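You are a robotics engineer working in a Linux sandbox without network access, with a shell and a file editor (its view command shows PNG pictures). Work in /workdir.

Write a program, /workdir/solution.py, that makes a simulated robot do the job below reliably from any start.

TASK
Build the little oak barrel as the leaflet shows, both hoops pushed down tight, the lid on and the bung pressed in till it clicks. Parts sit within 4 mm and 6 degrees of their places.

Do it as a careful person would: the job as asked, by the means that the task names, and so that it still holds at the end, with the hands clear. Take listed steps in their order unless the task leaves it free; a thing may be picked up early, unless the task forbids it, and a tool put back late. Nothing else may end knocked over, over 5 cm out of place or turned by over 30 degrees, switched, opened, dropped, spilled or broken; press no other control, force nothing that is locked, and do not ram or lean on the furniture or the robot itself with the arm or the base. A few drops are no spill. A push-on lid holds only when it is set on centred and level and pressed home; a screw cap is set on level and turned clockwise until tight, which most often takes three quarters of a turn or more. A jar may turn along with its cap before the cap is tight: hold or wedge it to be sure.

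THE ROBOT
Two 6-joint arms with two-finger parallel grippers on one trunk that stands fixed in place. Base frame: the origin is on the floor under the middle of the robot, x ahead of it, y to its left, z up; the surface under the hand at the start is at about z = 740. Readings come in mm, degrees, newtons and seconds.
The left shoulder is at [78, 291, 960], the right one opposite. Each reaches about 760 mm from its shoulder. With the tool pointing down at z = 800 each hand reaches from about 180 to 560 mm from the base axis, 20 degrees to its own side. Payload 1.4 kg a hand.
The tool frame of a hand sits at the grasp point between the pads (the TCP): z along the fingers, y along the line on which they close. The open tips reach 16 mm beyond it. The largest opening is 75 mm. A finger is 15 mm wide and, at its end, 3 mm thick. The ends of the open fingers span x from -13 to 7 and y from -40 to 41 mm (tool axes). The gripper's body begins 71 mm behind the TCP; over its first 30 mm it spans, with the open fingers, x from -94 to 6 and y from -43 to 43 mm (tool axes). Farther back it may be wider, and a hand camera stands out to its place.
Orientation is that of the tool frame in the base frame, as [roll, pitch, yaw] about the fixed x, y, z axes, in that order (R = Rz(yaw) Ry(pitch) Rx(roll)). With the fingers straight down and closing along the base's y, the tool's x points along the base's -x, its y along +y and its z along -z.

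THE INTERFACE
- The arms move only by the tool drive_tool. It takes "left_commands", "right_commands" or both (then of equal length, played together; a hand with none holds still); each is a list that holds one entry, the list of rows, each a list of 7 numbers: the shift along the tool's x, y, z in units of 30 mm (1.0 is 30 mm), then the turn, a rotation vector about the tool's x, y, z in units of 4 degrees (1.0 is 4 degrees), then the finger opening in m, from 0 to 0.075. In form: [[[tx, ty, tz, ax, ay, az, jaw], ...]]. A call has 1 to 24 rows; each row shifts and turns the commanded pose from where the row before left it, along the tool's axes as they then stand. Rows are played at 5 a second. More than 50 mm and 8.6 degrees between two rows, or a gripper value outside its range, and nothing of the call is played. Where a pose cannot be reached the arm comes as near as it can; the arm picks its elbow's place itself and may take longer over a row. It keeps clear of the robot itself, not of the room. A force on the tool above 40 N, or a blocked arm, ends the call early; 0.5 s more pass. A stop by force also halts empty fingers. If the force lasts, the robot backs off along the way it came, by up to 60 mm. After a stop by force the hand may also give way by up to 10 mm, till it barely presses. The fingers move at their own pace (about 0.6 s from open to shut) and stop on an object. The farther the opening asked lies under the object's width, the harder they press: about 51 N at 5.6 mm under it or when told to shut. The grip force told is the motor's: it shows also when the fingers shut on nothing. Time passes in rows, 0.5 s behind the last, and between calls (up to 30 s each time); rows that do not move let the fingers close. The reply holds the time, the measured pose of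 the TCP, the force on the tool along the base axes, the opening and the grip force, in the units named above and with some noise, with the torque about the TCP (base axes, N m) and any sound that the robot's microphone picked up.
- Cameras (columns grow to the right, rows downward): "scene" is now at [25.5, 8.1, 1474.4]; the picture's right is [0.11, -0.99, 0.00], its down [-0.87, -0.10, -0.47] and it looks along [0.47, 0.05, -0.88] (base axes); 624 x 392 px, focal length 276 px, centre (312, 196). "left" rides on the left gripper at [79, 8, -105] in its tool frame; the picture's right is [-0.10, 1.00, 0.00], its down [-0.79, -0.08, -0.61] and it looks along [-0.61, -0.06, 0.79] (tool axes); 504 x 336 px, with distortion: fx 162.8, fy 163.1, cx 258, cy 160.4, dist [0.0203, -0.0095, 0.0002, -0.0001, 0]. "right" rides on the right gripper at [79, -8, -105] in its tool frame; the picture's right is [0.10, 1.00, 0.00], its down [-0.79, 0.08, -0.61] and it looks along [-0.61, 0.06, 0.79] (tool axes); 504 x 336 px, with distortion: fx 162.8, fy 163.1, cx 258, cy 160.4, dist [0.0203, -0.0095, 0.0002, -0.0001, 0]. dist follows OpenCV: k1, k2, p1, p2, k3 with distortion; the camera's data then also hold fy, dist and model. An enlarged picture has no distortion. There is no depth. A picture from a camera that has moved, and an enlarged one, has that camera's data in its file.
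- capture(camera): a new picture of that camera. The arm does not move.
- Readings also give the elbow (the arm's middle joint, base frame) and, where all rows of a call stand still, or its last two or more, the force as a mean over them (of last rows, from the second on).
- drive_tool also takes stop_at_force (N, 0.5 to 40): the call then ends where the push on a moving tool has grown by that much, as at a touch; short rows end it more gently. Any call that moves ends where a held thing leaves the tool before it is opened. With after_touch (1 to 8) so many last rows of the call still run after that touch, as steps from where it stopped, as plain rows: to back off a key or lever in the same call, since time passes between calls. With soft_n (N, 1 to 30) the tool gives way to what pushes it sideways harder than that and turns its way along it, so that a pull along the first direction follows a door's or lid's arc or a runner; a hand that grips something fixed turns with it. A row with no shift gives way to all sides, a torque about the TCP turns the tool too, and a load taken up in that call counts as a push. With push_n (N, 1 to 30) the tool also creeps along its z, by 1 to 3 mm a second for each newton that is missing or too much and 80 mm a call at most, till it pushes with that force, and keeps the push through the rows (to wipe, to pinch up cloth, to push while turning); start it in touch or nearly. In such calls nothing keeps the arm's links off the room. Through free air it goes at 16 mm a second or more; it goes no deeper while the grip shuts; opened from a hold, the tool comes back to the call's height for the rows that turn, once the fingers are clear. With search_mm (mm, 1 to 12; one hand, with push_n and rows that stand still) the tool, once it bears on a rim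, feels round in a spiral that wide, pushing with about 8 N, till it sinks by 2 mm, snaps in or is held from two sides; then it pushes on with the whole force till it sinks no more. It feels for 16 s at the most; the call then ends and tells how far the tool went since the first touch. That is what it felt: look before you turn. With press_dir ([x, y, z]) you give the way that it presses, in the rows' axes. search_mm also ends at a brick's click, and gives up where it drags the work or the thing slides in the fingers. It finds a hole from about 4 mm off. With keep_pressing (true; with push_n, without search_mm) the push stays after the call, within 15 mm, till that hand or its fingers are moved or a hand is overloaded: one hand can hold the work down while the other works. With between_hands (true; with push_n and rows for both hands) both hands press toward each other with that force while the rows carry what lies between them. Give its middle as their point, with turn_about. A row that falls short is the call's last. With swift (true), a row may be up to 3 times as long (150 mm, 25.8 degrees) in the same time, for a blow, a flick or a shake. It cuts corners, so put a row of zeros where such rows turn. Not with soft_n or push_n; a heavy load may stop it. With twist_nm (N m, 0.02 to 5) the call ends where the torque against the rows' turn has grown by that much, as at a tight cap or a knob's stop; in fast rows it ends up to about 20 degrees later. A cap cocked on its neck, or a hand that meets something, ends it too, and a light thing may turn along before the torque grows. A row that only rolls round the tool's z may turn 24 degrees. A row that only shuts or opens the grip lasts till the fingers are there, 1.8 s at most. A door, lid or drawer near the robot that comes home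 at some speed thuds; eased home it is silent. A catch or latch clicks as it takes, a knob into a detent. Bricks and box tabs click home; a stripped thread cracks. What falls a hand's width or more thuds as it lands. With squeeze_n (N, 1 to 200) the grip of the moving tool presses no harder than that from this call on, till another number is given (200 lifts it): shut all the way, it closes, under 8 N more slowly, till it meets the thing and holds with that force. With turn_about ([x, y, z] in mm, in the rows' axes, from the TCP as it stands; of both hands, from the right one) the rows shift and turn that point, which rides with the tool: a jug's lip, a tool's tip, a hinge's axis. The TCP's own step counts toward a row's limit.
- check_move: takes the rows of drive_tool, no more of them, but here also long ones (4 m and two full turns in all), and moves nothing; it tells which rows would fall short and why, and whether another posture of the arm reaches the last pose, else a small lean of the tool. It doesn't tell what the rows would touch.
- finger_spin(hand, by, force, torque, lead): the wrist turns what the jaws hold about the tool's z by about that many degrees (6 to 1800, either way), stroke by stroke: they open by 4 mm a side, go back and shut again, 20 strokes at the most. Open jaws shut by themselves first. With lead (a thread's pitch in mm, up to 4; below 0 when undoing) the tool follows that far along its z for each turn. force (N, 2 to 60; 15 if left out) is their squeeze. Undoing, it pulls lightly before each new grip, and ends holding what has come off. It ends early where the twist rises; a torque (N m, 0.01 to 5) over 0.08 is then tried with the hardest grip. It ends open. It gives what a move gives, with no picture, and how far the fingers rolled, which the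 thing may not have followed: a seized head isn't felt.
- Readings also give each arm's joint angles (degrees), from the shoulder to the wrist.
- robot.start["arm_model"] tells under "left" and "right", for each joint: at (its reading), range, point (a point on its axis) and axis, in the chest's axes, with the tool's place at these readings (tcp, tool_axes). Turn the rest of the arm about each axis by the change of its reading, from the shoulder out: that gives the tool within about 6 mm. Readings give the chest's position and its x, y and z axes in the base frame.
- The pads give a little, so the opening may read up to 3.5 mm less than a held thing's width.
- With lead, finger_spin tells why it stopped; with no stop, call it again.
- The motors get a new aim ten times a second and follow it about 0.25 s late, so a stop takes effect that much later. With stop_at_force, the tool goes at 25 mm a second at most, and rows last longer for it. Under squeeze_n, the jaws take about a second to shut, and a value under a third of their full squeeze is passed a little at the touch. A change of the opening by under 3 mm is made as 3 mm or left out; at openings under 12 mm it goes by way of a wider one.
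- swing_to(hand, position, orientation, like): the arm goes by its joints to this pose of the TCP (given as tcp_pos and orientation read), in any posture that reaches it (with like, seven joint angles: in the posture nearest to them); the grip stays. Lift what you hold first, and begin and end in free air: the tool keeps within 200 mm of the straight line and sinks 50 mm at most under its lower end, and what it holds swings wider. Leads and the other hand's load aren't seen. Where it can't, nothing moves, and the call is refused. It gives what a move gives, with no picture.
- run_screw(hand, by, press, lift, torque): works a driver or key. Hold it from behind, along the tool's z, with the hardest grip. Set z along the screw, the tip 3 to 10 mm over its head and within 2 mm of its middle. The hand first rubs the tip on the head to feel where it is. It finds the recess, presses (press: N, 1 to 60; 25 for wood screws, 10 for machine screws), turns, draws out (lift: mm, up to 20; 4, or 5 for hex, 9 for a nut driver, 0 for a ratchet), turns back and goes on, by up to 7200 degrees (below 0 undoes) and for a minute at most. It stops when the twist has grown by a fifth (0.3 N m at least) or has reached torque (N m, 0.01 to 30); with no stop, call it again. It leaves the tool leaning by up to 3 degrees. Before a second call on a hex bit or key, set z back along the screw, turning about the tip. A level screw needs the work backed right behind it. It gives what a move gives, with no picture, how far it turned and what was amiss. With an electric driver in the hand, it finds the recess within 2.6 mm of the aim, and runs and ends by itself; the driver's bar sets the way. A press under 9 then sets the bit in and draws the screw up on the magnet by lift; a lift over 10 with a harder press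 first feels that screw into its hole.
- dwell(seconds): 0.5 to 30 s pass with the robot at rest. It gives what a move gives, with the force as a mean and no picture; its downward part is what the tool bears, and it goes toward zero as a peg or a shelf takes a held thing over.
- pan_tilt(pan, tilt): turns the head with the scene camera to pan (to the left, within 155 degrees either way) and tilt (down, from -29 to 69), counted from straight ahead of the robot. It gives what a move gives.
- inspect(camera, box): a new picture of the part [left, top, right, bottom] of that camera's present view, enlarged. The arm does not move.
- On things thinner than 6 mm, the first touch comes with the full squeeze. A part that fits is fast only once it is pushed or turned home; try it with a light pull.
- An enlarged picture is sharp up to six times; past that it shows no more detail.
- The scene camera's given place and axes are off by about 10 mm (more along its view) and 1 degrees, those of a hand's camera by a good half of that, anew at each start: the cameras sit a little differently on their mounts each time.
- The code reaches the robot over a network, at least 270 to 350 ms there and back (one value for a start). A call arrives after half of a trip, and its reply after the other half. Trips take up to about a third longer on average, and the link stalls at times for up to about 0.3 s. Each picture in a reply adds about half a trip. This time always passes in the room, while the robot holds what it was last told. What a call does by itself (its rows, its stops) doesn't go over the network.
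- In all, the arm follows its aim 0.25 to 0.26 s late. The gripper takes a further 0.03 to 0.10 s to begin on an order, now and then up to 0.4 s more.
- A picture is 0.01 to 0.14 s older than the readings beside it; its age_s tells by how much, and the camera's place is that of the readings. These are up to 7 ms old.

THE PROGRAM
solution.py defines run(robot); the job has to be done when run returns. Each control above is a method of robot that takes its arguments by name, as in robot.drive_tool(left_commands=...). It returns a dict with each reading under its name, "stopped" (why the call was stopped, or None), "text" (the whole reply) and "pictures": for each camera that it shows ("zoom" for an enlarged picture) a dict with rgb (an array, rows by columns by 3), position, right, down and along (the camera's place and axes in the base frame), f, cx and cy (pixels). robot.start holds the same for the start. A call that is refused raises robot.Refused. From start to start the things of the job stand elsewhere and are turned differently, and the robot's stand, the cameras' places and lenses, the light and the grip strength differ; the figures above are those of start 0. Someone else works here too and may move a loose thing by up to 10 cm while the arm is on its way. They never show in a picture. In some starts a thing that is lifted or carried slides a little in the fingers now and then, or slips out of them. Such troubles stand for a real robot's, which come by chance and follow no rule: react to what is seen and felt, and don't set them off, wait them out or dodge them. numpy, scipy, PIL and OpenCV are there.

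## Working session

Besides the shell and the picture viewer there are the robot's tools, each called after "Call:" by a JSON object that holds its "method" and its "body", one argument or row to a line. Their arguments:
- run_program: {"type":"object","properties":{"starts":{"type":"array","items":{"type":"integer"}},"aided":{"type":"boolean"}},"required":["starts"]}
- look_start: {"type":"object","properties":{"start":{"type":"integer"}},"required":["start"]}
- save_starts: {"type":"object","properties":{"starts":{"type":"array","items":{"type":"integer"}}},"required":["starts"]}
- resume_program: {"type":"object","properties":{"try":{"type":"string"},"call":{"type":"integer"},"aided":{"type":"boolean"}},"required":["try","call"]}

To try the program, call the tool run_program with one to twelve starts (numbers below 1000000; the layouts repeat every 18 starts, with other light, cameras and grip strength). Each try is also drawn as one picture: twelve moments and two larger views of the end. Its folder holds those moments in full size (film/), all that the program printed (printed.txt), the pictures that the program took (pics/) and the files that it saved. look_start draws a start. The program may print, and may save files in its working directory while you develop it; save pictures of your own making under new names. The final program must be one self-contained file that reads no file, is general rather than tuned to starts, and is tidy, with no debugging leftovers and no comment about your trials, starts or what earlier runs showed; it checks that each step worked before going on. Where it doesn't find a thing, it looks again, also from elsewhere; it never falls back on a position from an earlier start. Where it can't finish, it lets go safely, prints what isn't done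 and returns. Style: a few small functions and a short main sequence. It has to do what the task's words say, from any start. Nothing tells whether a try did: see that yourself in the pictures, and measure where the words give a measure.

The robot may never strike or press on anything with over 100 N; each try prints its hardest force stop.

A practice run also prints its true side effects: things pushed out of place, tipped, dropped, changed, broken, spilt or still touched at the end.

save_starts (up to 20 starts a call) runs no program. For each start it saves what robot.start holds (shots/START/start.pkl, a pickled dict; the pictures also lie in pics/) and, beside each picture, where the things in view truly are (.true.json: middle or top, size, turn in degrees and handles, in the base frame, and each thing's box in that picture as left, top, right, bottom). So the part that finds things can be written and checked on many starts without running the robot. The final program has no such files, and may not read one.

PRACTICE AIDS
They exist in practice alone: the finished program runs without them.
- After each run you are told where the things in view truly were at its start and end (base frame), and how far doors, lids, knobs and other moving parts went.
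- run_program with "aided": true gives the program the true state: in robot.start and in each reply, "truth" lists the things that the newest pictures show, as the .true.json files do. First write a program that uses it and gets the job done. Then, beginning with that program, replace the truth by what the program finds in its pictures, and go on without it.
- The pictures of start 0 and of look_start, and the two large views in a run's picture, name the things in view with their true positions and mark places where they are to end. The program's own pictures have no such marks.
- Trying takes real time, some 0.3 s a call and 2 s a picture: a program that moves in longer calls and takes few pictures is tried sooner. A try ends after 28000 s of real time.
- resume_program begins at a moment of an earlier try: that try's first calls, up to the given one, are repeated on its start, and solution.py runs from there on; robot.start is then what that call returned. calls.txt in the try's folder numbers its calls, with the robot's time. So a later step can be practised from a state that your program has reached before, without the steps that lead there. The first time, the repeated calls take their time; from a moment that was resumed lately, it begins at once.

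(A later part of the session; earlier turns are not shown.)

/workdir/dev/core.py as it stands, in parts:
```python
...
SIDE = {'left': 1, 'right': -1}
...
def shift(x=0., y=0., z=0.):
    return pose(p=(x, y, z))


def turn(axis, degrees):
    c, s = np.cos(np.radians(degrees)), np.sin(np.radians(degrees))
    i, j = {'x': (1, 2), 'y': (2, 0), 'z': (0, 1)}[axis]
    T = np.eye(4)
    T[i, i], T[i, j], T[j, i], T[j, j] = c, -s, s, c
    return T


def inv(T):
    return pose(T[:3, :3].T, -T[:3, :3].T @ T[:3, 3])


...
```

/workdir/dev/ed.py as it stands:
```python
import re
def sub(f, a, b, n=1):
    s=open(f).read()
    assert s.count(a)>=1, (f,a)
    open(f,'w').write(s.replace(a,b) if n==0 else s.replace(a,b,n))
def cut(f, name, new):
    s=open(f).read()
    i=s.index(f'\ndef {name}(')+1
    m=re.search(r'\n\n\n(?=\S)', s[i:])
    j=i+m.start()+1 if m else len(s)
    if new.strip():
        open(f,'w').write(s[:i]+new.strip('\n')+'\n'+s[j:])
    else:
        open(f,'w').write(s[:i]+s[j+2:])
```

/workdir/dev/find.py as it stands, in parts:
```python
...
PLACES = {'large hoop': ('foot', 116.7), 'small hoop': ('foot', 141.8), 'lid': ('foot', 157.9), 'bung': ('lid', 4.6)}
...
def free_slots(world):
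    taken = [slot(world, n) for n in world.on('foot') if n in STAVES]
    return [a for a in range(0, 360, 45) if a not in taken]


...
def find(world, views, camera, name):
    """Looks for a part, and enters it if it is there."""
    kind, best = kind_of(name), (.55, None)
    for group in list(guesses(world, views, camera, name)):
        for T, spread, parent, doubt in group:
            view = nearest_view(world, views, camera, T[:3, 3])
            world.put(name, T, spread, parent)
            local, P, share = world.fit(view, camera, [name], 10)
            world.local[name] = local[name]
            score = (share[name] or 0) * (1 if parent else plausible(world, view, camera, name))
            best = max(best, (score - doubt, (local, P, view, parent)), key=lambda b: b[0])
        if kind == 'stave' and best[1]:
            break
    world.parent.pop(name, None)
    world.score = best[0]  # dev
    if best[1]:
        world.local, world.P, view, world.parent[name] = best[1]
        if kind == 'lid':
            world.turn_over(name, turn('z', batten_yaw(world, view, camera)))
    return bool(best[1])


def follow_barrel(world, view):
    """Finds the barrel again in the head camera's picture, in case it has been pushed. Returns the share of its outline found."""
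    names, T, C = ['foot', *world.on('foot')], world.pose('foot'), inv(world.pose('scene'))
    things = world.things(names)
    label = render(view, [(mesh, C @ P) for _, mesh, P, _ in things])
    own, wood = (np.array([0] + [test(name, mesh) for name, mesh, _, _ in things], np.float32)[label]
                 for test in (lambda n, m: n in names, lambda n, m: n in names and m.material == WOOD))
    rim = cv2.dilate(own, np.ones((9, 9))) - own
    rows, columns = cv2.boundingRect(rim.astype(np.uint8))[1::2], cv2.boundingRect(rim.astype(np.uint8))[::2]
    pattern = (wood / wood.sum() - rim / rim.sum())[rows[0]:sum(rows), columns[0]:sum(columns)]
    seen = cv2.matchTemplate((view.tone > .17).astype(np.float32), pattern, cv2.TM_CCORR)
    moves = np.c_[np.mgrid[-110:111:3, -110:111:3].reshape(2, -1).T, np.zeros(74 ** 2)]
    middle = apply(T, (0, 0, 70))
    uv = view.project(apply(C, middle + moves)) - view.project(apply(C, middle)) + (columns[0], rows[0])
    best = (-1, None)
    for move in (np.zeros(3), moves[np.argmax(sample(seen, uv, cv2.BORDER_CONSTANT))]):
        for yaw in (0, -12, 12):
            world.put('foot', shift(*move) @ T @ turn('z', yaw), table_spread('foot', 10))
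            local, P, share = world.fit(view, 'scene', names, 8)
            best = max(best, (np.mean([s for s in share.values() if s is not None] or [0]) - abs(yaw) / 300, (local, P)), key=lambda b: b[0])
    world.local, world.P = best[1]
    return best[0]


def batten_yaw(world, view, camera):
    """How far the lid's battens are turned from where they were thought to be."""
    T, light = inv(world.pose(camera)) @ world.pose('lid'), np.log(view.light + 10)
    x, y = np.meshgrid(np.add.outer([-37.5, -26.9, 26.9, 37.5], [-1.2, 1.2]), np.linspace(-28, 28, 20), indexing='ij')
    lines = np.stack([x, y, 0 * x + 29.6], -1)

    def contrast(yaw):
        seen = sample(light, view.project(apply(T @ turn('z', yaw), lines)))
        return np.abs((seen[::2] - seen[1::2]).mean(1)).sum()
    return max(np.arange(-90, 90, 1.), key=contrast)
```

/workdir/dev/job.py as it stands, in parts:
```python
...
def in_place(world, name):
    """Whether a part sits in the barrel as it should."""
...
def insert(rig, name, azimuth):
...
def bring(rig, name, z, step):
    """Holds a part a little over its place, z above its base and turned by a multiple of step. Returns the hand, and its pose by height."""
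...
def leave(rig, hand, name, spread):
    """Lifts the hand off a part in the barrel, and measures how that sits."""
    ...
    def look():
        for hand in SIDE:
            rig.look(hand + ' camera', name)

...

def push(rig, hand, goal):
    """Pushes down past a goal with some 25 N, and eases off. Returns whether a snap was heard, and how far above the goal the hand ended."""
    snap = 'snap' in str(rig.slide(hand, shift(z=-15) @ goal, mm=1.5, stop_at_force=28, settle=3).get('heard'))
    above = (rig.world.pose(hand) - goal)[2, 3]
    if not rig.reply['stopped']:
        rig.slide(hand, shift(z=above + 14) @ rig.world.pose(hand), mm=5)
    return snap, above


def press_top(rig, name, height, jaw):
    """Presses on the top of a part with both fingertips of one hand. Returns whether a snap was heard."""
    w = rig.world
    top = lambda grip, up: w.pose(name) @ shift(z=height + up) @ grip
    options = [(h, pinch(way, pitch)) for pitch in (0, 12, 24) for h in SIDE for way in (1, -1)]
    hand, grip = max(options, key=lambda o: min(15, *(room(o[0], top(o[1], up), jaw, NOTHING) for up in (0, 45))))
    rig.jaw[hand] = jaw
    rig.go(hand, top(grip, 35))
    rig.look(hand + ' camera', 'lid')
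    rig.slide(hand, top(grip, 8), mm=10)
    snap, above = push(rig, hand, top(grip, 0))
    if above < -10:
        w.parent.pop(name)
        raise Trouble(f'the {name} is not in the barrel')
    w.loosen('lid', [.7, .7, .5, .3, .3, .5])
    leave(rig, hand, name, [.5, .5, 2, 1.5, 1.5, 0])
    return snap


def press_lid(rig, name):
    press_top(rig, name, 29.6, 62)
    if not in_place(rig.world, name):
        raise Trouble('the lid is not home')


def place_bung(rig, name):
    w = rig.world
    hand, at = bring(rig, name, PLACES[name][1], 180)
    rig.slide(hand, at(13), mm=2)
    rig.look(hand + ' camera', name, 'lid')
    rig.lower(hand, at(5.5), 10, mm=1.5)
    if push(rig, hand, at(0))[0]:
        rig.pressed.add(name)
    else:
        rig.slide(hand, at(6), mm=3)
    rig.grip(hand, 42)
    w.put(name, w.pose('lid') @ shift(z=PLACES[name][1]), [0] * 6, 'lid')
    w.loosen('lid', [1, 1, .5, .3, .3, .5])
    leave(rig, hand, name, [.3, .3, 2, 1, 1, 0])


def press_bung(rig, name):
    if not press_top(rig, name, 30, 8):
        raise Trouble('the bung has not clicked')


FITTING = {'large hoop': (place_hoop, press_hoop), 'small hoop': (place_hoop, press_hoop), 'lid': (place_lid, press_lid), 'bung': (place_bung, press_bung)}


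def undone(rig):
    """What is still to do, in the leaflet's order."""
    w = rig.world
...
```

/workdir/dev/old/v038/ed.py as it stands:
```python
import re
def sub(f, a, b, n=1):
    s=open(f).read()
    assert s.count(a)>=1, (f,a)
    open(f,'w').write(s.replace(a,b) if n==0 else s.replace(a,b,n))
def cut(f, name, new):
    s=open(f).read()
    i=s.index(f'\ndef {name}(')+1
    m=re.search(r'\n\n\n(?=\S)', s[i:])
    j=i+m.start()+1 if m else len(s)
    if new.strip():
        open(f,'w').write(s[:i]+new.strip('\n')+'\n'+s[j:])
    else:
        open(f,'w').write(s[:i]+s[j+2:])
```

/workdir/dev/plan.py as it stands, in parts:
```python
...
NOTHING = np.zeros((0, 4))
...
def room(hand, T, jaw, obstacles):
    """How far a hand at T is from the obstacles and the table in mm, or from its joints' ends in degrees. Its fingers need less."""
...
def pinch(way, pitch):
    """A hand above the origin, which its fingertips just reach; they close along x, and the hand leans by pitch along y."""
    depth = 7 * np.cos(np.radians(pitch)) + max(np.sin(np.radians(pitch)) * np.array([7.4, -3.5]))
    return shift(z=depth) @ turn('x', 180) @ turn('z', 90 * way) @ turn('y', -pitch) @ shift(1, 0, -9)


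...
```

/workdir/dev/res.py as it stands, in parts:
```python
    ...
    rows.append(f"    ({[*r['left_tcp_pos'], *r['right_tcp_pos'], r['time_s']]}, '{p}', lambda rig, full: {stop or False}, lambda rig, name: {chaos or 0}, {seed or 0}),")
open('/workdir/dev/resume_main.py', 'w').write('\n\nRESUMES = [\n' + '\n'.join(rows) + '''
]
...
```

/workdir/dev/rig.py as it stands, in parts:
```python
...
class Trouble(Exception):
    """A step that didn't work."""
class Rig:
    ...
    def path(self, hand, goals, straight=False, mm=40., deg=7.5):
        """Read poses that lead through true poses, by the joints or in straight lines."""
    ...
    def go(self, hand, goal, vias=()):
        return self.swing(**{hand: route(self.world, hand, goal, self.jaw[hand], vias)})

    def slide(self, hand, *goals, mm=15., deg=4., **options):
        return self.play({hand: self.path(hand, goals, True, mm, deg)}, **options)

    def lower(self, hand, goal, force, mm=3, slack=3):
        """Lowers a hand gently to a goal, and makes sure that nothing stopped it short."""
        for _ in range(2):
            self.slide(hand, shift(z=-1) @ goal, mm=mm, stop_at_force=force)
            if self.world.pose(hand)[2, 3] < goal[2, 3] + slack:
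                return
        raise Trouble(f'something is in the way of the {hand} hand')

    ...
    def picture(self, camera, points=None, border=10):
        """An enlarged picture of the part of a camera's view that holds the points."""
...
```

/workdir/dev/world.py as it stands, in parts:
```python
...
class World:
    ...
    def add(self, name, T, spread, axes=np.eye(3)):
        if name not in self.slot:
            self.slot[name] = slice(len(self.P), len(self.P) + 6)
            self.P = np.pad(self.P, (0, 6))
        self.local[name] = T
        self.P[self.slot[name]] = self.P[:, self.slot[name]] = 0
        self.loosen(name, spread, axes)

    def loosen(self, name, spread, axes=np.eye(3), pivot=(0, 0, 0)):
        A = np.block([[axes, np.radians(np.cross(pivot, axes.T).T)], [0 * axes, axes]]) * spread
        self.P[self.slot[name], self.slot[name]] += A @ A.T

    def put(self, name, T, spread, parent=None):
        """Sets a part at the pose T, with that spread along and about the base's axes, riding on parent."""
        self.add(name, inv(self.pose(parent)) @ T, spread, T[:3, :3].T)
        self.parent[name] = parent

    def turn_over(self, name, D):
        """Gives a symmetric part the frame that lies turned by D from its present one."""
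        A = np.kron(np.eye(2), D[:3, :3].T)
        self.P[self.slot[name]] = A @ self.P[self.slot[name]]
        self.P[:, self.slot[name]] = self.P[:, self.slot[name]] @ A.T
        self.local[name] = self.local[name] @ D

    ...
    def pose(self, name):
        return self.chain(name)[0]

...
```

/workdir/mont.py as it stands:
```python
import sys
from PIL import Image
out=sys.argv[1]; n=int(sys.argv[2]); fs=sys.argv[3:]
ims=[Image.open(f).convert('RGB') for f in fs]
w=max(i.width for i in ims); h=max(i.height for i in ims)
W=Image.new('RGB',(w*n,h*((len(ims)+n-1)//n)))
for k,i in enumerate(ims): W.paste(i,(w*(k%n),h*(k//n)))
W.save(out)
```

Call:
{"method": "resume_program", "body": {
  "try": "052_start1006",
  "call": 776
}}

```text
start 1006: the program ran to its end; ended at 1387 s after 40 calls; force stops 0; side effects: none; picture: runs/064_start1006/film.png
truly, at the start (base frame, mm): barrel foot middle [456.0, -64.0, 752.0], turned -99.0 degrees; oak stave middle [275.0, 69.0, 751.0], turned -118.0 degrees; oak stave middle [281.0, -121.0, 751.0], turned -174.0 degrees; oak stave middle [252.0, -234.0, 751.0], turned -172.0 degrees; oak stave middle [263.0, -309.0, 751.0], turned 155.0 degrees; oak stave middle [257.0, 191.0, 751.0], turned -159.0 degrees; oak stave middle [266.0, 302.0, 751.0], turned -151.0 degrees; oak stave middle [275.0, 373.0, 751.0], turned 122.0 degrees; oak stave middle [335.0, 510.0, 751.0], turned 160.0 degrees; large hoop middle [460.0, 216.0, 748.0], turned 161.0 degrees; small hoop middle [541.0, 484.0, 748.0], turned 24.0 degrees; barrel lid middle [454.0, -238.0, 755.0], turned 68.0 degrees; cork bung middle [296.0, -391.0, 755.0], turned -96.0 degrees; barrel leaflet middle [664.0, 4.0, 873.0], turned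 -93.0 degrees
truly, at the end (base frame, mm): barrel foot middle [320.0, 0.0, 752.0], turned -112.0 degrees; oak stave middle [340.0, -49.0, 824.0], turned -67.0 degrees; oak stave middle [368.0, -20.0, 824.0], turned -22.0 degrees; oak stave middle [300.0, -49.0, 824.0], turned -112.0 degrees; oak stave middle [271.0, -20.0, 824.0], turned -157.0 degrees; oak stave middle [368.0, 21.0, 824.0], turned 23.0 degrees; oak stave middle [339.0, 49.0, 824.0], turned 68.0 degrees; oak stave middle [299.0, 49.0, 824.0], turned 113.0 degrees; oak stave middle [271.0, 20.0, 824.0], turned 158.0 degrees; large hoop middle [320.0, 0.0, 866.0], turned -174.0 degrees; small hoop middle [319.0, 1.0, 891.0], turned -72.0 degrees; barrel lid middle [321.0, 0.0, 912.0], turned 114.0 degrees; cork bung middle [321.0, 0.0, 917.0], turned 113.0 degrees; folded teal t-shirt middle [353.0, -681.0, 771.0], turned -89.0 degrees; folded teal t-shirt middle [344.0, -678.0, 750.0], turned -91.0 degrees
/workdir/runs/052_start1006/ck_776.pkl
-5 None [-1.4, -0.4, 5.0] [-0.  -0.1  6.3]
-3 None [0.0, 1.1, 10.8] [-0.  -0.2  4.5]
-1 None [-2.6, -1.7, 12.6] [0.1 0.4 3.1]
1 snap [1.2, -0.2, 17.2] [ 0.4  0.  -1.1]
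[]
```

```bash
cd /workdir/dev; cat > /tmp/e.py <<'E'
import sys; sys.path.insert(0,'/workdir/dev')
from ed import *
cut('job.py','push','''
def push(rig, hand, goal):
    """Pushes down past a goal with some 25 N, and eases off. Returns whether a snap was heard."""
    reply = rig.slide(hand, shift(z=-15) @ goal, mm=1.5, stop_at_force=28, settle=3)
    if not reply['stopped']:
        rig.slide(hand, shift(z=(rig.world.pose(hand) - goal)[2, 3] + 14) @ rig.world.pose(hand), mm=5)
    return 'snap' in str(reply.get('heard'))
''')
cut('job.py','press_top','''
def come_down(rig, name, choices, jaw):
    """Brings a hand to just over one of some grips on a part in the barrel. Returns the hand and its goal."""
    w = rig.world
    free = lambda hand, grip: min(15, *(room(hand, shift(z=up) @ w.pose(name) @ grip, jaw, NOTHING) for up in (0, 45)))
    hand, grip = max(((h, g) for g in choices for h in SIDE), key=lambda o: free(*o))
    rig.jaw[hand] = jaw
    rig.go(hand, shift(z=35) @ w.pose(name) @ grip)
    rig.look(hand + ' camera', 'lid')
    rig.slide(hand, shift(z=8) @ w.pose(name) @ grip, mm=10)
    return hand, w.pose(name) @ grip
''')
cut('job.py','press_lid','''
def press_lid(rig, name):
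    """Presses the lid home with a fingertip on each batten."""
    hand, goal = come_down(rig, name, [shift(z=29.6) @ pinch(way, pitch) for pitch in (0, 12, 24) for way in (1, -1)], 62)
    push(rig, hand, goal)
    leave(rig, hand, name, [.9, .9, 2, 1.5, 1.5, .5])
    if not in_place(rig.world, name):
        raise Trouble('the lid is not home')


def click_in(rig, hand, goal):
    """Pushes the bung home and lets go of it."""
    w = rig.world
    if push(rig, hand, goal):
        rig.pressed.add('bung')
    else:
        rig.slide(hand, shift(z=6) @ goal, mm=3)
    rig.grip(hand, 42)
    w.put('bung', w.pose('lid') @ shift(z=PLACES['bung'][1]), [0] * 6, 'lid')
    w.loosen('lid', [1, 1, .5, .3, .3, .5])
    leave(rig, hand, 'bung', [.3, .3, 2, 1, 1, 0])
    if 'bung' not in rig.pressed:
        raise Trouble('the bung has not clicked')
''')
cut('job.py','place_bung','''
def place_bung(rig, name):
    hand, at = bring(rig, name, PLACES[name][1], 180)
    rig.slide(hand, at(13), mm=2)
    rig.look(hand + ' camera', name, 'lid')
    rig.lower(hand, at(5.5), 10, mm=1.5)
    click_in(rig, hand, at(0))
''')
cut('job.py','press_bung','''
def press_bung(rig, name):
    """Takes hold of a bung that stands loose in its hole, and pushes it again."""
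    hand, goal = come_down(rig, name, [shift(z=17) @ turn('z', 90) @ pinch(way, pitch) for pitch in (15, 0) for way in (1, -1)], 50)
    rig.lower(hand, shift(z=2) @ goal, 10)
    if rig.grip(hand, 0) < 20:
        rig.world.parent.pop(name)
        raise Trouble('the bung is not in the lid')
    click_in(rig, hand, goal)
''')
E
python3 /tmp/e.py; ls ../runs/062_start1006/ck*;  ./res.py "062_start1006;803" "062_start1006;t812" "062_start1006;t831" "052_start1011;t686"
```

```text
../runs/062_start1006/ck_776.pkl
../runs/062_start1006/ck_803.pkl
../runs/062_start1006/ck_822.pkl
../runs/062_start1006/ck_841.pkl
../runs/062_start1006/ck_860.pkl
../runs/062_start1006/ck_879.pkl
../runs/062_start1006/ck_898.pkl
../runs/062_start1006/ck_916.pkl
../runs/062_start1006/ck_t812.pkl
../runs/062_start1006/ck_t831.pkl
../runs/062_start1006/ck_t850.pkl
../runs/062_start1006/ck_t869.pkl
../runs/062_start1006/ck_t888.pkl
../runs/062_start1006/ck_t906.pkl
../runs/062_start1006/ck_t925.pkl
undefined set()
unused {'run', 'calibrate'}
built
```

Call:
{"method": "resume_program", "body": {
  "try": "062_start1006",
  "call": 803
}}

```text
start 1006: the program ran to its end; ended at 1629 s after 151 calls; force stops 0; side effects: none; picture: runs/065_start1006/film.png
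truly, at the start (base frame, mm): barrel foot middle [456.0, -64.0, 752.0], turned -99.0 degrees; oak stave middle [275.0, 69.0, 751.0], turned -118.0 degrees; oak stave middle [281.0, -121.0, 751.0], turned -174.0 degrees; oak stave middle [252.0, -234.0, 751.0], turned -172.0 degrees; oak stave middle [263.0, -309.0, 751.0], turned 155.0 degrees; oak stave middle [257.0, 191.0, 751.0], turned -159.0 degrees; oak stave middle [266.0, 302.0, 751.0], turned -151.0 degrees; oak stave middle [275.0, 373.0, 751.0], turned 122.0 degrees; oak stave middle [335.0, 510.0, 751.0], turned 160.0 degrees; large hoop middle [460.0, 216.0, 748.0], turned 161.0 degrees; small hoop middle [541.0, 484.0, 748.0], turned 24.0 degrees; barrel lid middle [454.0, -238.0, 755.0], turned 68.0 degrees; cork bung middle [296.0, -391.0, 755.0], turned -96.0 degrees; barrel leaflet middle [664.0, 4.0, 873.0], turned -93.0 degrees
truly, at the end (base frame, mm): barrel foot middle [320.0, -1.0, 752.0], turned -112.0 degrees; oak stave middle [341.0, -50.0, 824.0], turned -67.0 degrees; oak stave middle [369.0, -21.0, 824.0], turned -22.0 degrees; oak stave middle [301.0, -50.0, 824.0], turned -112.0 degrees; oak stave middle [272.0, -22.0, 824.0], turned -157.0 degrees; oak stave middle [369.0, 19.0, 824.0], turned 23.0 degrees; oak stave middle [340.0, 48.0, 824.0], turned 68.0 degrees; oak stave middle [300.0, 47.0, 824.0], turned 113.0 degrees; oak stave middle [272.0, 19.0, 824.0], turned 158.0 degrees; large hoop middle [320.0, -1.0, 866.0], turned -174.0 degrees; small hoop middle [320.0, -1.0, 891.0], turned -72.0 degrees; barrel lid middle [322.0, -1.0, 912.0], turned 114.0 degrees; cork bung middle [321.0, 3.0, 923.0], turned 118.0 degrees; folded teal t-shirt middle [353.0, -681.0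, 771.0], turned -89.0 degrees; folded teal t-shirt middle [344.0, -678.0, 750.0], turned -91.0 degrees
/workdir/runs/062_start1006/ck_803.pkl
Trying again: the bung has not clicked
Trying again: the bung has not clicked
Trying again: the bung has not clicked
Trying again: the bung has not clicked
Trying again: the bung has not clicked
Trying again: the bung has not clicked
Trying again: the bung has not clicked
['bung']
```

Call:
{"method": "resume_program", "body": {
  "try": "062_start1006",
  "call": 812
}}

```text
start 1006: the program ran to its end; ended at 1516 s after 78 calls; force stops 0; side effects: none; picture: runs/066_start1006/film.png
truly, at the start (base frame, mm): barrel foot middle [456.0, -64.0, 752.0], turned -99.0 degrees; oak stave middle [275.0, 69.0, 751.0], turned -118.0 degrees; oak stave middle [281.0, -121.0, 751.0], turned -174.0 degrees; oak stave middle [252.0, -234.0, 751.0], turned -172.0 degrees; oak stave middle [263.0, -309.0, 751.0], turned 155.0 degrees; oak stave middle [257.0, 191.0, 751.0], turned -159.0 degrees; oak stave middle [266.0, 302.0, 751.0], turned -151.0 degrees; oak stave middle [275.0, 373.0, 751.0], turned 122.0 degrees; oak stave middle [335.0, 510.0, 751.0], turned 160.0 degrees; large hoop middle [460.0, 216.0, 748.0], turned 161.0 degrees; small hoop middle [541.0, 484.0, 748.0], turned 24.0 degrees; barrel lid middle [454.0, -238.0, 755.0], turned 68.0 degrees; cork bung middle [296.0, -391.0, 755.0], turned -96.0 degrees; barrel leaflet middle [664.0, 4.0, 873.0], turned -93.0 degrees
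truly, at the end (base frame, mm): barrel foot middle [320.0, 0.0, 752.0], turned -112.0 degrees; oak stave middle [341.0, -48.0, 824.0], turned -67.0 degrees; oak stave middle [369.0, -20.0, 824.0], turned -22.0 degrees; oak stave middle [301.0, -48.0, 824.0], turned -112.0 degrees; oak stave middle [272.0, -20.0, 824.0], turned -157.0 degrees; oak stave middle [369.0, 21.0, 824.0], turned 23.0 degrees; oak stave middle [340.0, 49.0, 824.0], turned 68.0 degrees; oak stave middle [300.0, 49.0, 824.0], turned 113.0 degrees; oak stave middle [272.0, 20.0, 824.0], turned 158.0 degrees; large hoop middle [321.0, 0.0, 866.0], turned -174.0 degrees; small hoop middle [321.0, 1.0, 890.0], turned -72.0 degrees; barrel lid middle [321.0, 1.0, 912.0], turned 113.0 degrees; cork bung middle [321.0, 1.0, 917.0], turned 110.0 degrees; folded teal t-shirt middle [353.0, -681.0, 771.0], turned -89.0 degrees; folded teal t-shirt middle [344.0, -678.0, 750.0], turned -91.0 degrees
/workdir/runs/062_start1006/ck_t812.pkl
Trying again: the bung has not clicked
Trying again: the bung has not clicked
[]
```

```bash
cd /workdir/runs; grep -v "scene:" 065_start1006/log.txt | cut -c1-200 | head -60;  echo; grep -v "scene:" 066_start1006/log.txt | cut -c1-200; cd 065_start1006;  python3 /workdir/mont.py /tmp/m.png 3 $(ls o*.jpg | head -9)
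```

```text
== bung [803] t=1363.1
> press_bung bung
  [805] left camera: large 47, small 47, lid 99, left 94
    [807] left [323.7   2.4 935.4] short [-1.1  1.2 -1.7] F [0.9, -1.1, 0.4] gap 50.1
    [808] left [323.3   1.2 935.6] short  F [-0.5, 0.9, 0.1] gap 28.6
    [809] left [323.8   1.4 931.5] short [-0.9  0.3 10.5] F [-1.2, 1.0, 18.1] gap 28.6
    [812] left [325.    0.3 939.1] short  F [0.8, -1.5, -0.1] gap 41.8
  [814] left camera: lid 82
< leave left bung [0.  0.  4.6 0.  0.  0. ]
TROUBLE [816] the bung has not clicked 
> survey
< follow_barrel 0.71 [325.1  -1.5 739.2   0.2  -0.    9.7]
== bung [826] t=1403.1
> press_bung bung
  [828] left camera: large 65, small 62, lid 42, left 90
    [830] left [327.7  -1.7 936.9] short [ 0.3 -1.5 -0. ] F [-2.4, 1.2, 0.0] gap 49.8
    [831] left [326.4  -1.6 937. ] short  F [-0.9, -1.0, 1.0] gap 29.1
    [832] left [327.6  -0.7 931.7] short [ 0.3 -0.4 10.8] F [-2.6, 3.0, 22.4] gap 29.0
    [835] left [327.3  -0.7 937.2] short  F [-0.2, -0.6, -0.4] gap 41.9
  [837] left camera: lid 57
< leave left bung [0.  0.  4.6 0.  0.  0. ]
TROUBLE [839] the bung has not clicked 
> survey
< follow_barrel 0.72 [325.   -1.4 739.1   0.4   0.2   8.5]
== bung [849] t=1442.9
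> press_bung bung
  [851] left camera: large 72, small 68, lid 47, left 95
    [853] left [327.   -0.4 935.6] short [-0.3 -0.3 -1.2] F [0.4, -1.5, -0.8] gap 49.9
    [854] left [326.7  -0.6 935.6] short  F [-0.8, -0.8, -0.3] gap 29.0
    [855] left [326.6  -0.  931.4] short [-0.5  0.2 10.6] F [-1.3, 2.3, 21.6] gap 29.0
    [858] left [327.8  -0.3 939.2] short  F [-1.2, 0.7, -0.9] gap 41.9
  [860] left camera: lid 61
< leave left bung [-0.   0.   4.6  0.   0.   0. ]
TROUBLE [862] the bung has not clicked 
> survey
< follow_barrel 0.71 [325.   -1.3 739.    0.5   0.2   7.2]
== bung [872] t=1482.9
> press_bung bung
  [874] left camera: large 84, small 64, lid 48, left 93
    [876] left [328.1  -0.8 935.3] short [ 0.7 -0.5 -1.5] F [1.2, -1.7, -0.8] gap 49.9
    [877] left [327.8  -0.8 935.5] short  F [-1.9, 0.8, -0.6] gap 28.6
    [878] left [327.1  -0.7 931.5] short [-0.2 -0.2 10.8] F [-1.1, 1.8, 20.0] gap 28.6
    [881] left [327.6  -0.  938.8] short  F [0.5, -1.3, -0.1] gap 41.8
  [883] left camera: lid 57
< leave left bung [-0.   0.   4.6  0.   0.   0. ]
TROUBLE [885] the bung has not clicked 
> survey
< follow_barrel 0.71 [325.2  -1.2 738.9   0.6   0.2   7.1]
== bung [895] t=1523.0
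> press_bung bung
  [897] left camera: large 76, small 62, lid 49, left 89
    [899] left [327.2  -0.5 936.1] short [-0.3 -0.4 -0.8] F [1.6, -1.4, 1.0] gap 49.8
    [900] left [326.9  -0.9 936.3] short  F [-0.7, 0.7, 0.7] gap 29.0
    [901] left [326.6  -0.2 932.1] short [-0.7 -0.1 11.2] F [-0.6, 1.5, 20.9] gap 29.0
    [904] left [327.   -0.1 937.9] short  F [0.2, -0.1, -1.0] gap 41.9
  [906] left camera: lid 57
< leave left bung [-0.  -0.   4.6  0.   0.   0. ]
TROUBLE [908] the bung has not clicked 
> survey
< follow_barrel 0.72 [325.3  -1.3 738.9   0.6   0.3   7.5]

> survey
< follow_barrel 0.65 [325.8  -0.9 739.4   0.1   0.1  37.2]
== bung [822] t=1397.6
> press_bung bung
  [824] left camera: large 7, small 46, lid 40, left 92
    [826] left [324.1   1.7 935. ] short [-0.8  1.3 -1.4] F [0.5, 0.5, -0.1] gap 50.1
    [827] left [324.1   1.4 935.4] short  F [-1.6, 1.2, 0.2] gap 29.3
    [828] left [323.8   1.2 929.7] short [-1.   0.8  9.4] F [-1.5, 0.7, 19.6] gap 29.1
    [831] left [325.5  -0.7 937.7] short  F [-1.4, 2.0, -0.1] gap 42.1
  [833] left camera: lid 59
< leave left bung [-0.   0.   4.6  0.   0.   0. ]
TROUBLE [835] the bung has not clicked 
> survey
< follow_barrel 0.69 [325.4  -1.3 739.4   0.2   0.3  36.6]
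== bung [845] t=1437.6
> press_bung bung
  [847] left camera: large 19, small 47, lid 45, left 90
    [849] left [326.1   0.1 938.2] short [-0.5 -0.3  1.8] F [1.1, -0.1, 0.8] gap 50.1
    [850] left [325.8  -0.1 937.4] short  F [1.1, -1.3, 0.4] gap 29.3
    [851] left [326.4   0.8 930. ] short [-0.1  0.5  9.6] F [0.1, 0.4, 19.7] gap 29.1
    [854] left [326.9   0.6 937.7] short  F [-1.8, 2.0, -0.1] gap 42.1
  [856] left camera: lid 59
< leave left bung [-0.  -0.   4.6  0.   0.   0. ]
TROUBLE [858] the bung has not clicked 
> survey
< follow_barrel 0.69 [325.2  -1.3 739.4   0.3   0.5  36.4]
== bung [868] t=1477.2
> press_bung bung
  [870] left camera: large 11, small 57, lid 47, left 89
    [872] left [327.7   0.8 936.5] short [ 0.9 -0.7  0.1] F [-0.2, -0.8, 0.7] gap 50.1
    [873] left [327.8   1.  936.2] short  F [-2.5, 1.4, 1.7] gap 29.1
   !! [874] heard: snap
    [874] left [328.   -2.4 931.7] short [ 1.4 -3.8 11.4] F [-0.6, 0.6, 21.4] gap 29.3
    [876] left [327.8  -1.9 932.3] short  F [-2.0, 1.4, 1.0] gap 42.2
  [878] left camera: lid 63
< leave left bung [-0.  -0.   4.6  0.   0.   0. ]
> survey
< follow_barrel 0.71 [325.2  -1.1 739.4   0.5   0.5  36.6]
```

View /tmp/m.png

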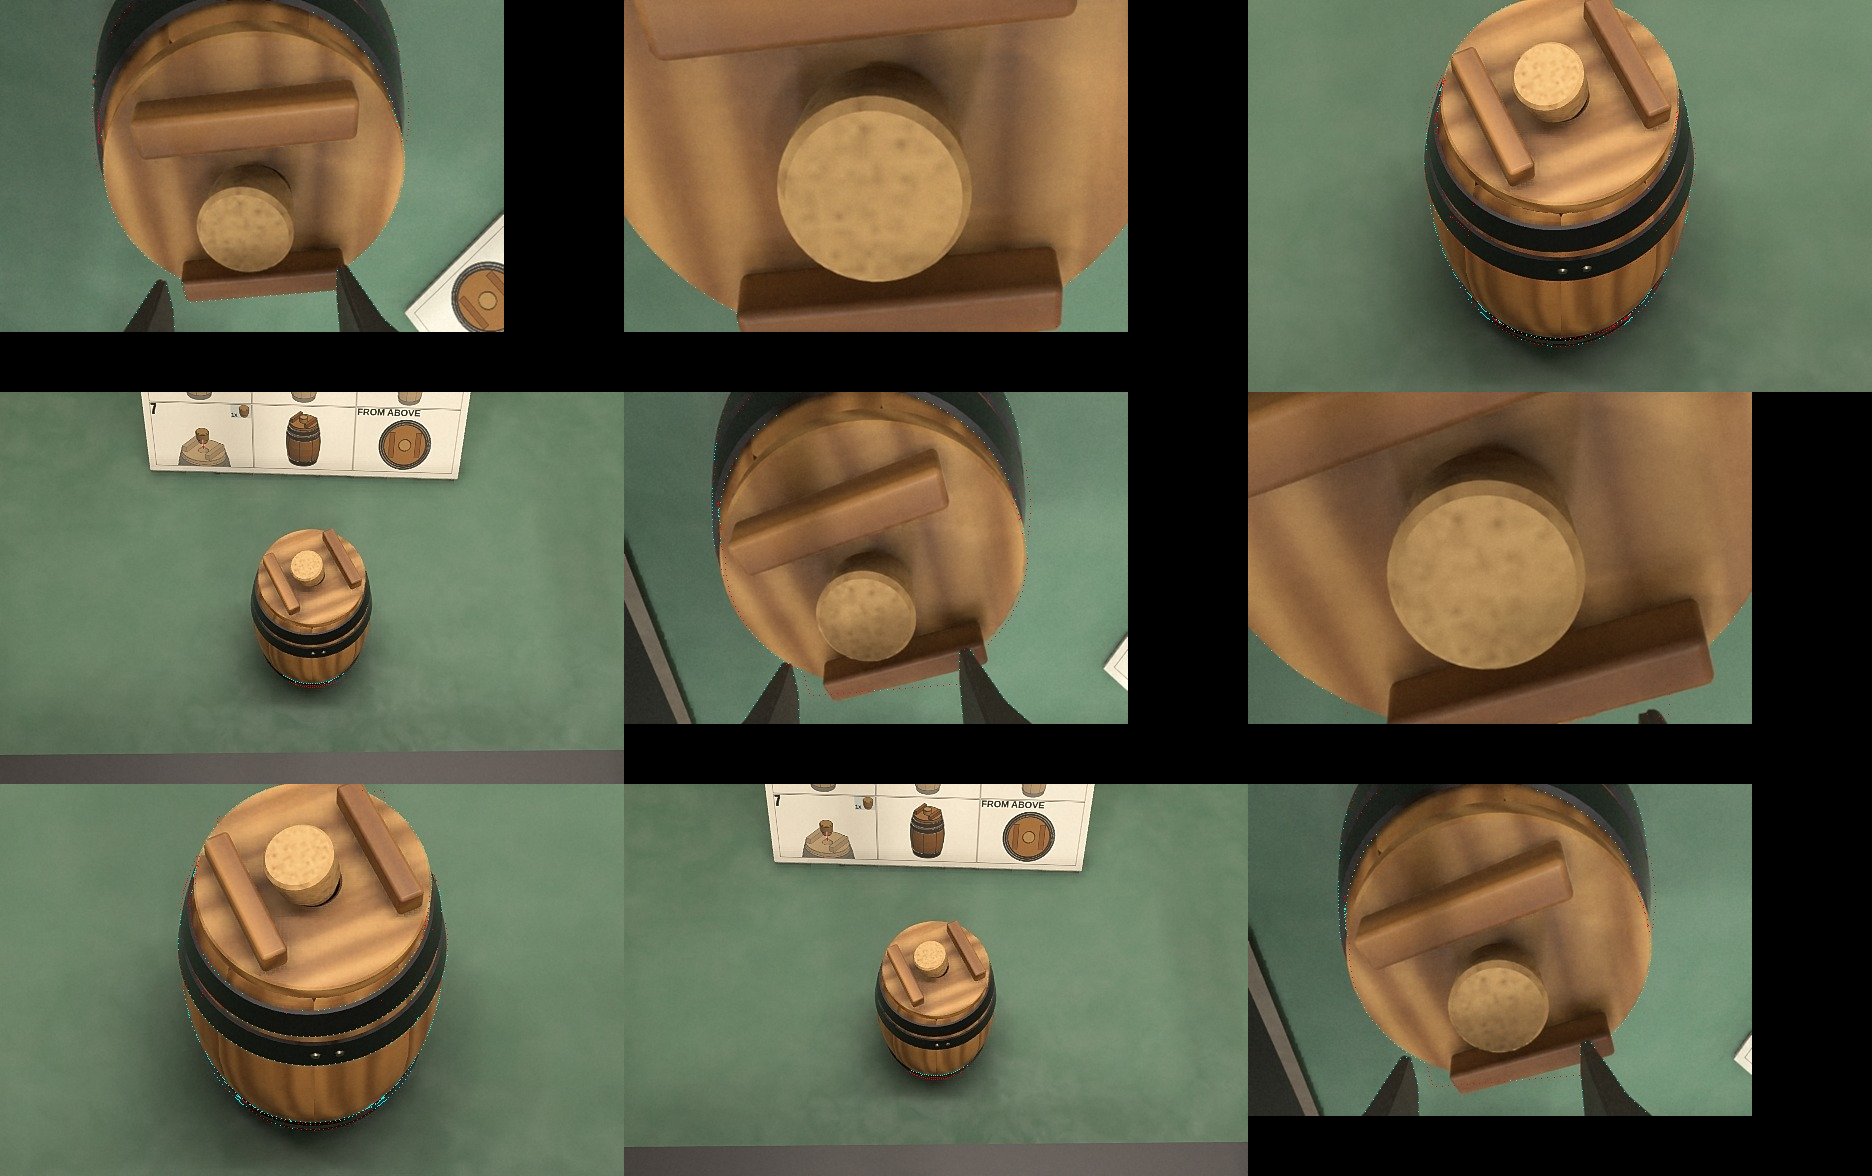

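```bash
cd /workdir/dev; cat > /tmp/e.py <<'E'
import sys; sys.path.insert(0,'/workdir/dev')
from ed import *
cut('job.py','click_in','''
def click_in(rig, hand, goal):
    """Pushes the bung till it clicks, rocking it in case it sits askew in the fingers, and lets go of it."""
    w = rig.world
    hole = w.pose('lid') @ shift(z=12)
    for lean in (0, 6, -6, 12, -12):
        leaning = hole @ turn('y', lean) @ inv(hole) @ goal
        if lean:
            rig.slide(hand, shift(z=6) @ leaning, mm=3, deg=3)
        if push(rig, hand, leaning):
            rig.pressed.add('bung')
            break
    rig.grip(hand, 42)
    w.put('bung', w.pose('lid') @ shift(z=PLACES['bung'][1]), [0] * 6, 'lid')
    w.loosen('lid', [1, 1, .5, .3, .3, .5])
    leave(rig, hand, 'bung', [.3, .3, 2, 1, 1, 0])
    if 'bung' not in rig.pressed:
        raise Trouble('the bung has not clicked')
''')
sub('find.py',"        for yaw in (0, -12, 12):","        for yaw in (0, -12, 12) if free_slots(world) else (0,):")
sub('find.py','''    world.local, world.P = best[1]
    return best[0]
''','''    world.local, world.P = best[1]
    if 'lid' in names:
        turn_battens(world, view, 'scene')
    return best[0]
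''')
sub('find.py',"            world.turn_over(name, turn('z', batten_yaw(world, view, camera)))","            turn_battens(world, view, camera)")
sub('find.py','''def batten_yaw(world, view, camera):
    """How far the lid's battens are turned from where they were thought to be."""''','''def turn_battens(world, view, camera):
    """Turns the estimate of the lid till its battens lie as in the picture."""''')
sub('find.py',"    return max(np.arange(-90, 90, 1.), key=contrast)","    world.turn_over('lid', turn('z', max(np.arange(-90, 90, 1.), key=contrast)))")
E
python3 /tmp/e.py; ./res.py "062_start1006;803" "062_start1006;t812" "062_start1006;t831" "052_start1011;t686"
```

```text
undefined set()
unused {'calibrate', 'run'}
built
```

Call:
{"method": "resume_program", "body": {
  "try": "062_start1006",
  "call": 803
}}

```text
start 1006: the program ran to its end; ended at 1416 s after 28 calls; force stops 0; side effects: none; picture: runs/067_start1006/film.png
truly, at the start (base frame, mm): barrel foot middle [456.0, -64.0, 752.0], turned -99.0 degrees; oak stave middle [275.0, 69.0, 751.0], turned -118.0 degrees; oak stave middle [281.0, -121.0, 751.0], turned -174.0 degrees; oak stave middle [252.0, -234.0, 751.0], turned -172.0 degrees; oak stave middle [263.0, -309.0, 751.0], turned 155.0 degrees; oak stave middle [257.0, 191.0, 751.0], turned -159.0 degrees; oak stave middle [266.0, 302.0, 751.0], turned -151.0 degrees; oak stave middle [275.0, 373.0, 751.0], turned 122.0 degrees; oak stave middle [335.0, 510.0, 751.0], turned 160.0 degrees; large hoop middle [460.0, 216.0, 748.0], turned 161.0 degrees; small hoop middle [541.0, 484.0, 748.0], turned 24.0 degrees; barrel lid middle [454.0, -238.0, 755.0], turned 68.0 degrees; cork bung middle [296.0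, -391.0, 755.0], turned -96.0 degrees; barrel leaflet middle [664.0, 4.0, 873.0], turned -93.0 degrees
truly, at the end (base frame, mm): barrel foot middle [320.0, 0.0, 752.0], turned -112.0 degrees; oak stave middle [340.0, -49.0, 824.0], turned -67.0 degrees; oak stave middle [369.0, -20.0, 824.0], turned -22.0 degrees; oak stave middle [300.0, -49.0, 824.0], turned -112.0 degrees; oak stave middle [271.0, -21.0, 824.0], turned -157.0 degrees; oak stave middle [368.0, 20.0, 824.0], turned 23.0 degrees; oak stave middle [340.0, 48.0, 824.0], turned 68.0 degrees; oak stave middle [299.0, 48.0, 824.0], turned 113.0 degrees; oak stave middle [271.0, 19.0, 824.0], turned 158.0 degrees; large hoop middle [320.0, -1.0, 866.0], turned -174.0 degrees; small hoop middle [320.0, 0.0, 891.0], turned -72.0 degrees; barrel lid middle [321.0, -1.0, 912.0], turned 115.0 degrees; cork bung middle [321.0, -1.0, 918.0], turned 113.0 degrees; folded teal t-shirt middle [353.0, -681.0, 771.0], turned -89.0 degrees; folded teal t-shirt middle [344.0, -678.0, 750.0], turned -91.0 degrees
/workdir/runs/062_start1006/ck_803.pkl
[]
```

Call:
{"method": "resume_program", "body": {
  "try": "062_start1006",
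  "call": 812
}}

```text
start 1006: the program ran to its end; ended at 1770 s after 199 calls; force stops 0; side effects: none; picture: runs/068_start1006/film.png
truly, at the start (base frame, mm): barrel foot middle [456.0, -64.0, 752.0], turned -99.0 degrees; oak stave middle [275.0, 69.0, 751.0], turned -118.0 degrees; oak stave middle [281.0, -121.0, 751.0], turned -174.0 degrees; oak stave middle [252.0, -234.0, 751.0], turned -172.0 degrees; oak stave middle [263.0, -309.0, 751.0], turned 155.0 degrees; oak stave middle [257.0, 191.0, 751.0], turned -159.0 degrees; oak stave middle [266.0, 302.0, 751.0], turned -151.0 degrees; oak stave middle [275.0, 373.0, 751.0], turned 122.0 degrees; oak stave middle [335.0, 510.0, 751.0], turned 160.0 degrees; large hoop middle [460.0, 216.0, 748.0], turned 161.0 degrees; small hoop middle [541.0, 484.0, 748.0], turned 24.0 degrees; barrel lid middle [454.0, -238.0, 755.0], turned 68.0 degrees; cork bung middle [296.0, -391.0, 755.0], turned -96.0 degrees; barrel leaflet middle [664.0, 4.0, 873.0], turned -93.0 degrees
truly, at the end (base frame, mm): barrel foot middle [322.0, -1.0, 752.0], turned -113.0 degrees; oak stave middle [342.0, -50.0, 824.0], turned -68.0 degrees; oak stave middle [370.0, -21.0, 824.0], turned -23.0 degrees; oak stave middle [302.0, -50.0, 824.0], turned -113.0 degrees; oak stave middle [273.0, -21.0, 824.0], turned -158.0 degrees; oak stave middle [370.0, 19.0, 824.0], turned 22.0 degrees; oak stave middle [342.0, 48.0, 824.0], turned 67.0 degrees; oak stave middle [302.0, 48.0, 824.0], turned 112.0 degrees; oak stave middle [273.0, 19.0, 824.0], turned 157.0 degrees; large hoop middle [322.0, -1.0, 865.0], turned -175.0 degrees; small hoop middle [322.0, -1.0, 890.0], turned -73.0 degrees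; barrel lid middle [322.0, 0.0, 912.0], turned 112.0 degrees; cork bung middle [322.0, 0.0, 917.0], turned 116.0 degrees; folded teal t-shirt middle [353.0, -681.0, 771.0], turned -89.0 degrees; folded teal t-shirt middle [344.0, -678.0, 750.0], turned -91.0 degrees
/workdir/runs/062_start1006/ck_t812.pkl
Trying again: the bung has not clicked
Trying again: the bung has not clicked
Trying again: the bung has not clicked
Trying again: the bung has not clicked
Trying again: the bung is not in the lid
[]
```

Call:
{"method": "resume_program", "body": {
  "try": "052_start1011",
  "call": 686
}}

```text
start 1011: the program ran to its end; ended at 1350 s after 81 calls; force stops 0; side effects: none; picture: runs/069_start1011/film.png
truly, at the start (base frame, mm): barrel foot middle [320.0, 93.0, 752.0], turned 86.0 degrees; oak stave middle [315.0, -59.0, 751.0], turned -148.0 degrees; oak stave middle [273.0, -153.0, 751.0], turned -151.0 degrees; oak stave middle [279.0, -235.0, 751.0], turned -170.0 degrees; oak stave middle [400.0, -355.0, 751.0], turned 152.0 degrees; oak stave middle [248.0, 211.0, 751.0], turned -144.0 degrees; oak stave middle [259.0, 297.0, 751.0], turned -141.0 degrees; oak stave middle [272.0, 377.0, 751.0], turned 122.0 degrees; oak stave middle [310.0, 480.0, 751.0], turned 147.0 degrees; large hoop middle [494.0, 151.0, 748.0], turned -172.0 degrees; small hoop middle [480.0, 362.0, 748.0], turned 10.0 degrees; barrel lid middle [516.0, -87.0, 755.0], turned 89.0 degrees; cork bung middle [426.0, -123.0, 755.0], turned 174.0 degrees; barrel leaflet middle [696.0, 105.0, 873.0], turned -94.0 degrees
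truly, at the end (base frame, mm): barrel foot middle [324.0, 2.0, 752.0], turned 68.0 degrees; oak stave middle [345.0, -46.0, 824.0], turned -67.0 degrees; oak stave middle [373.0, -17.0, 824.0], turned -22.0 degrees; oak stave middle [305.0, -46.0, 824.0], turned -112.0 degrees; oak stave middle [276.0, -18.0, 824.0], turned -157.0 degrees; oak stave middle [373.0, 23.0, 824.0], turned 23.0 degrees; oak stave middle [344.0, 51.0, 824.0], turned 68.0 degrees; oak stave middle [304.0, 51.0, 824.0], turned 113.0 degrees; oak stave middle [275.0, 22.0, 824.0], turned 158.0 degrees; large hoop middle [324.0, 2.0, 866.0], turned -140.0 degrees; small hoop middle [324.0, 2.0, 890.0], turned -99.0 degrees; barrel lid middle [326.0, 2.0, 912.0], turned 113.0 degrees; cork bung middle [326.0, 2.0, 917.0], turned 112.0 degrees; folded teal t-shirt middle [353.0, -681.0, 771.0], turned -89.0 degrees; folded teal t-shirt middle [344.0, -678.0, 750.0], turned -91.0 degrees
/workdir/runs/052_start1011/ck_t686.pkl
Trying again: the bung is not in the lid
[]
```

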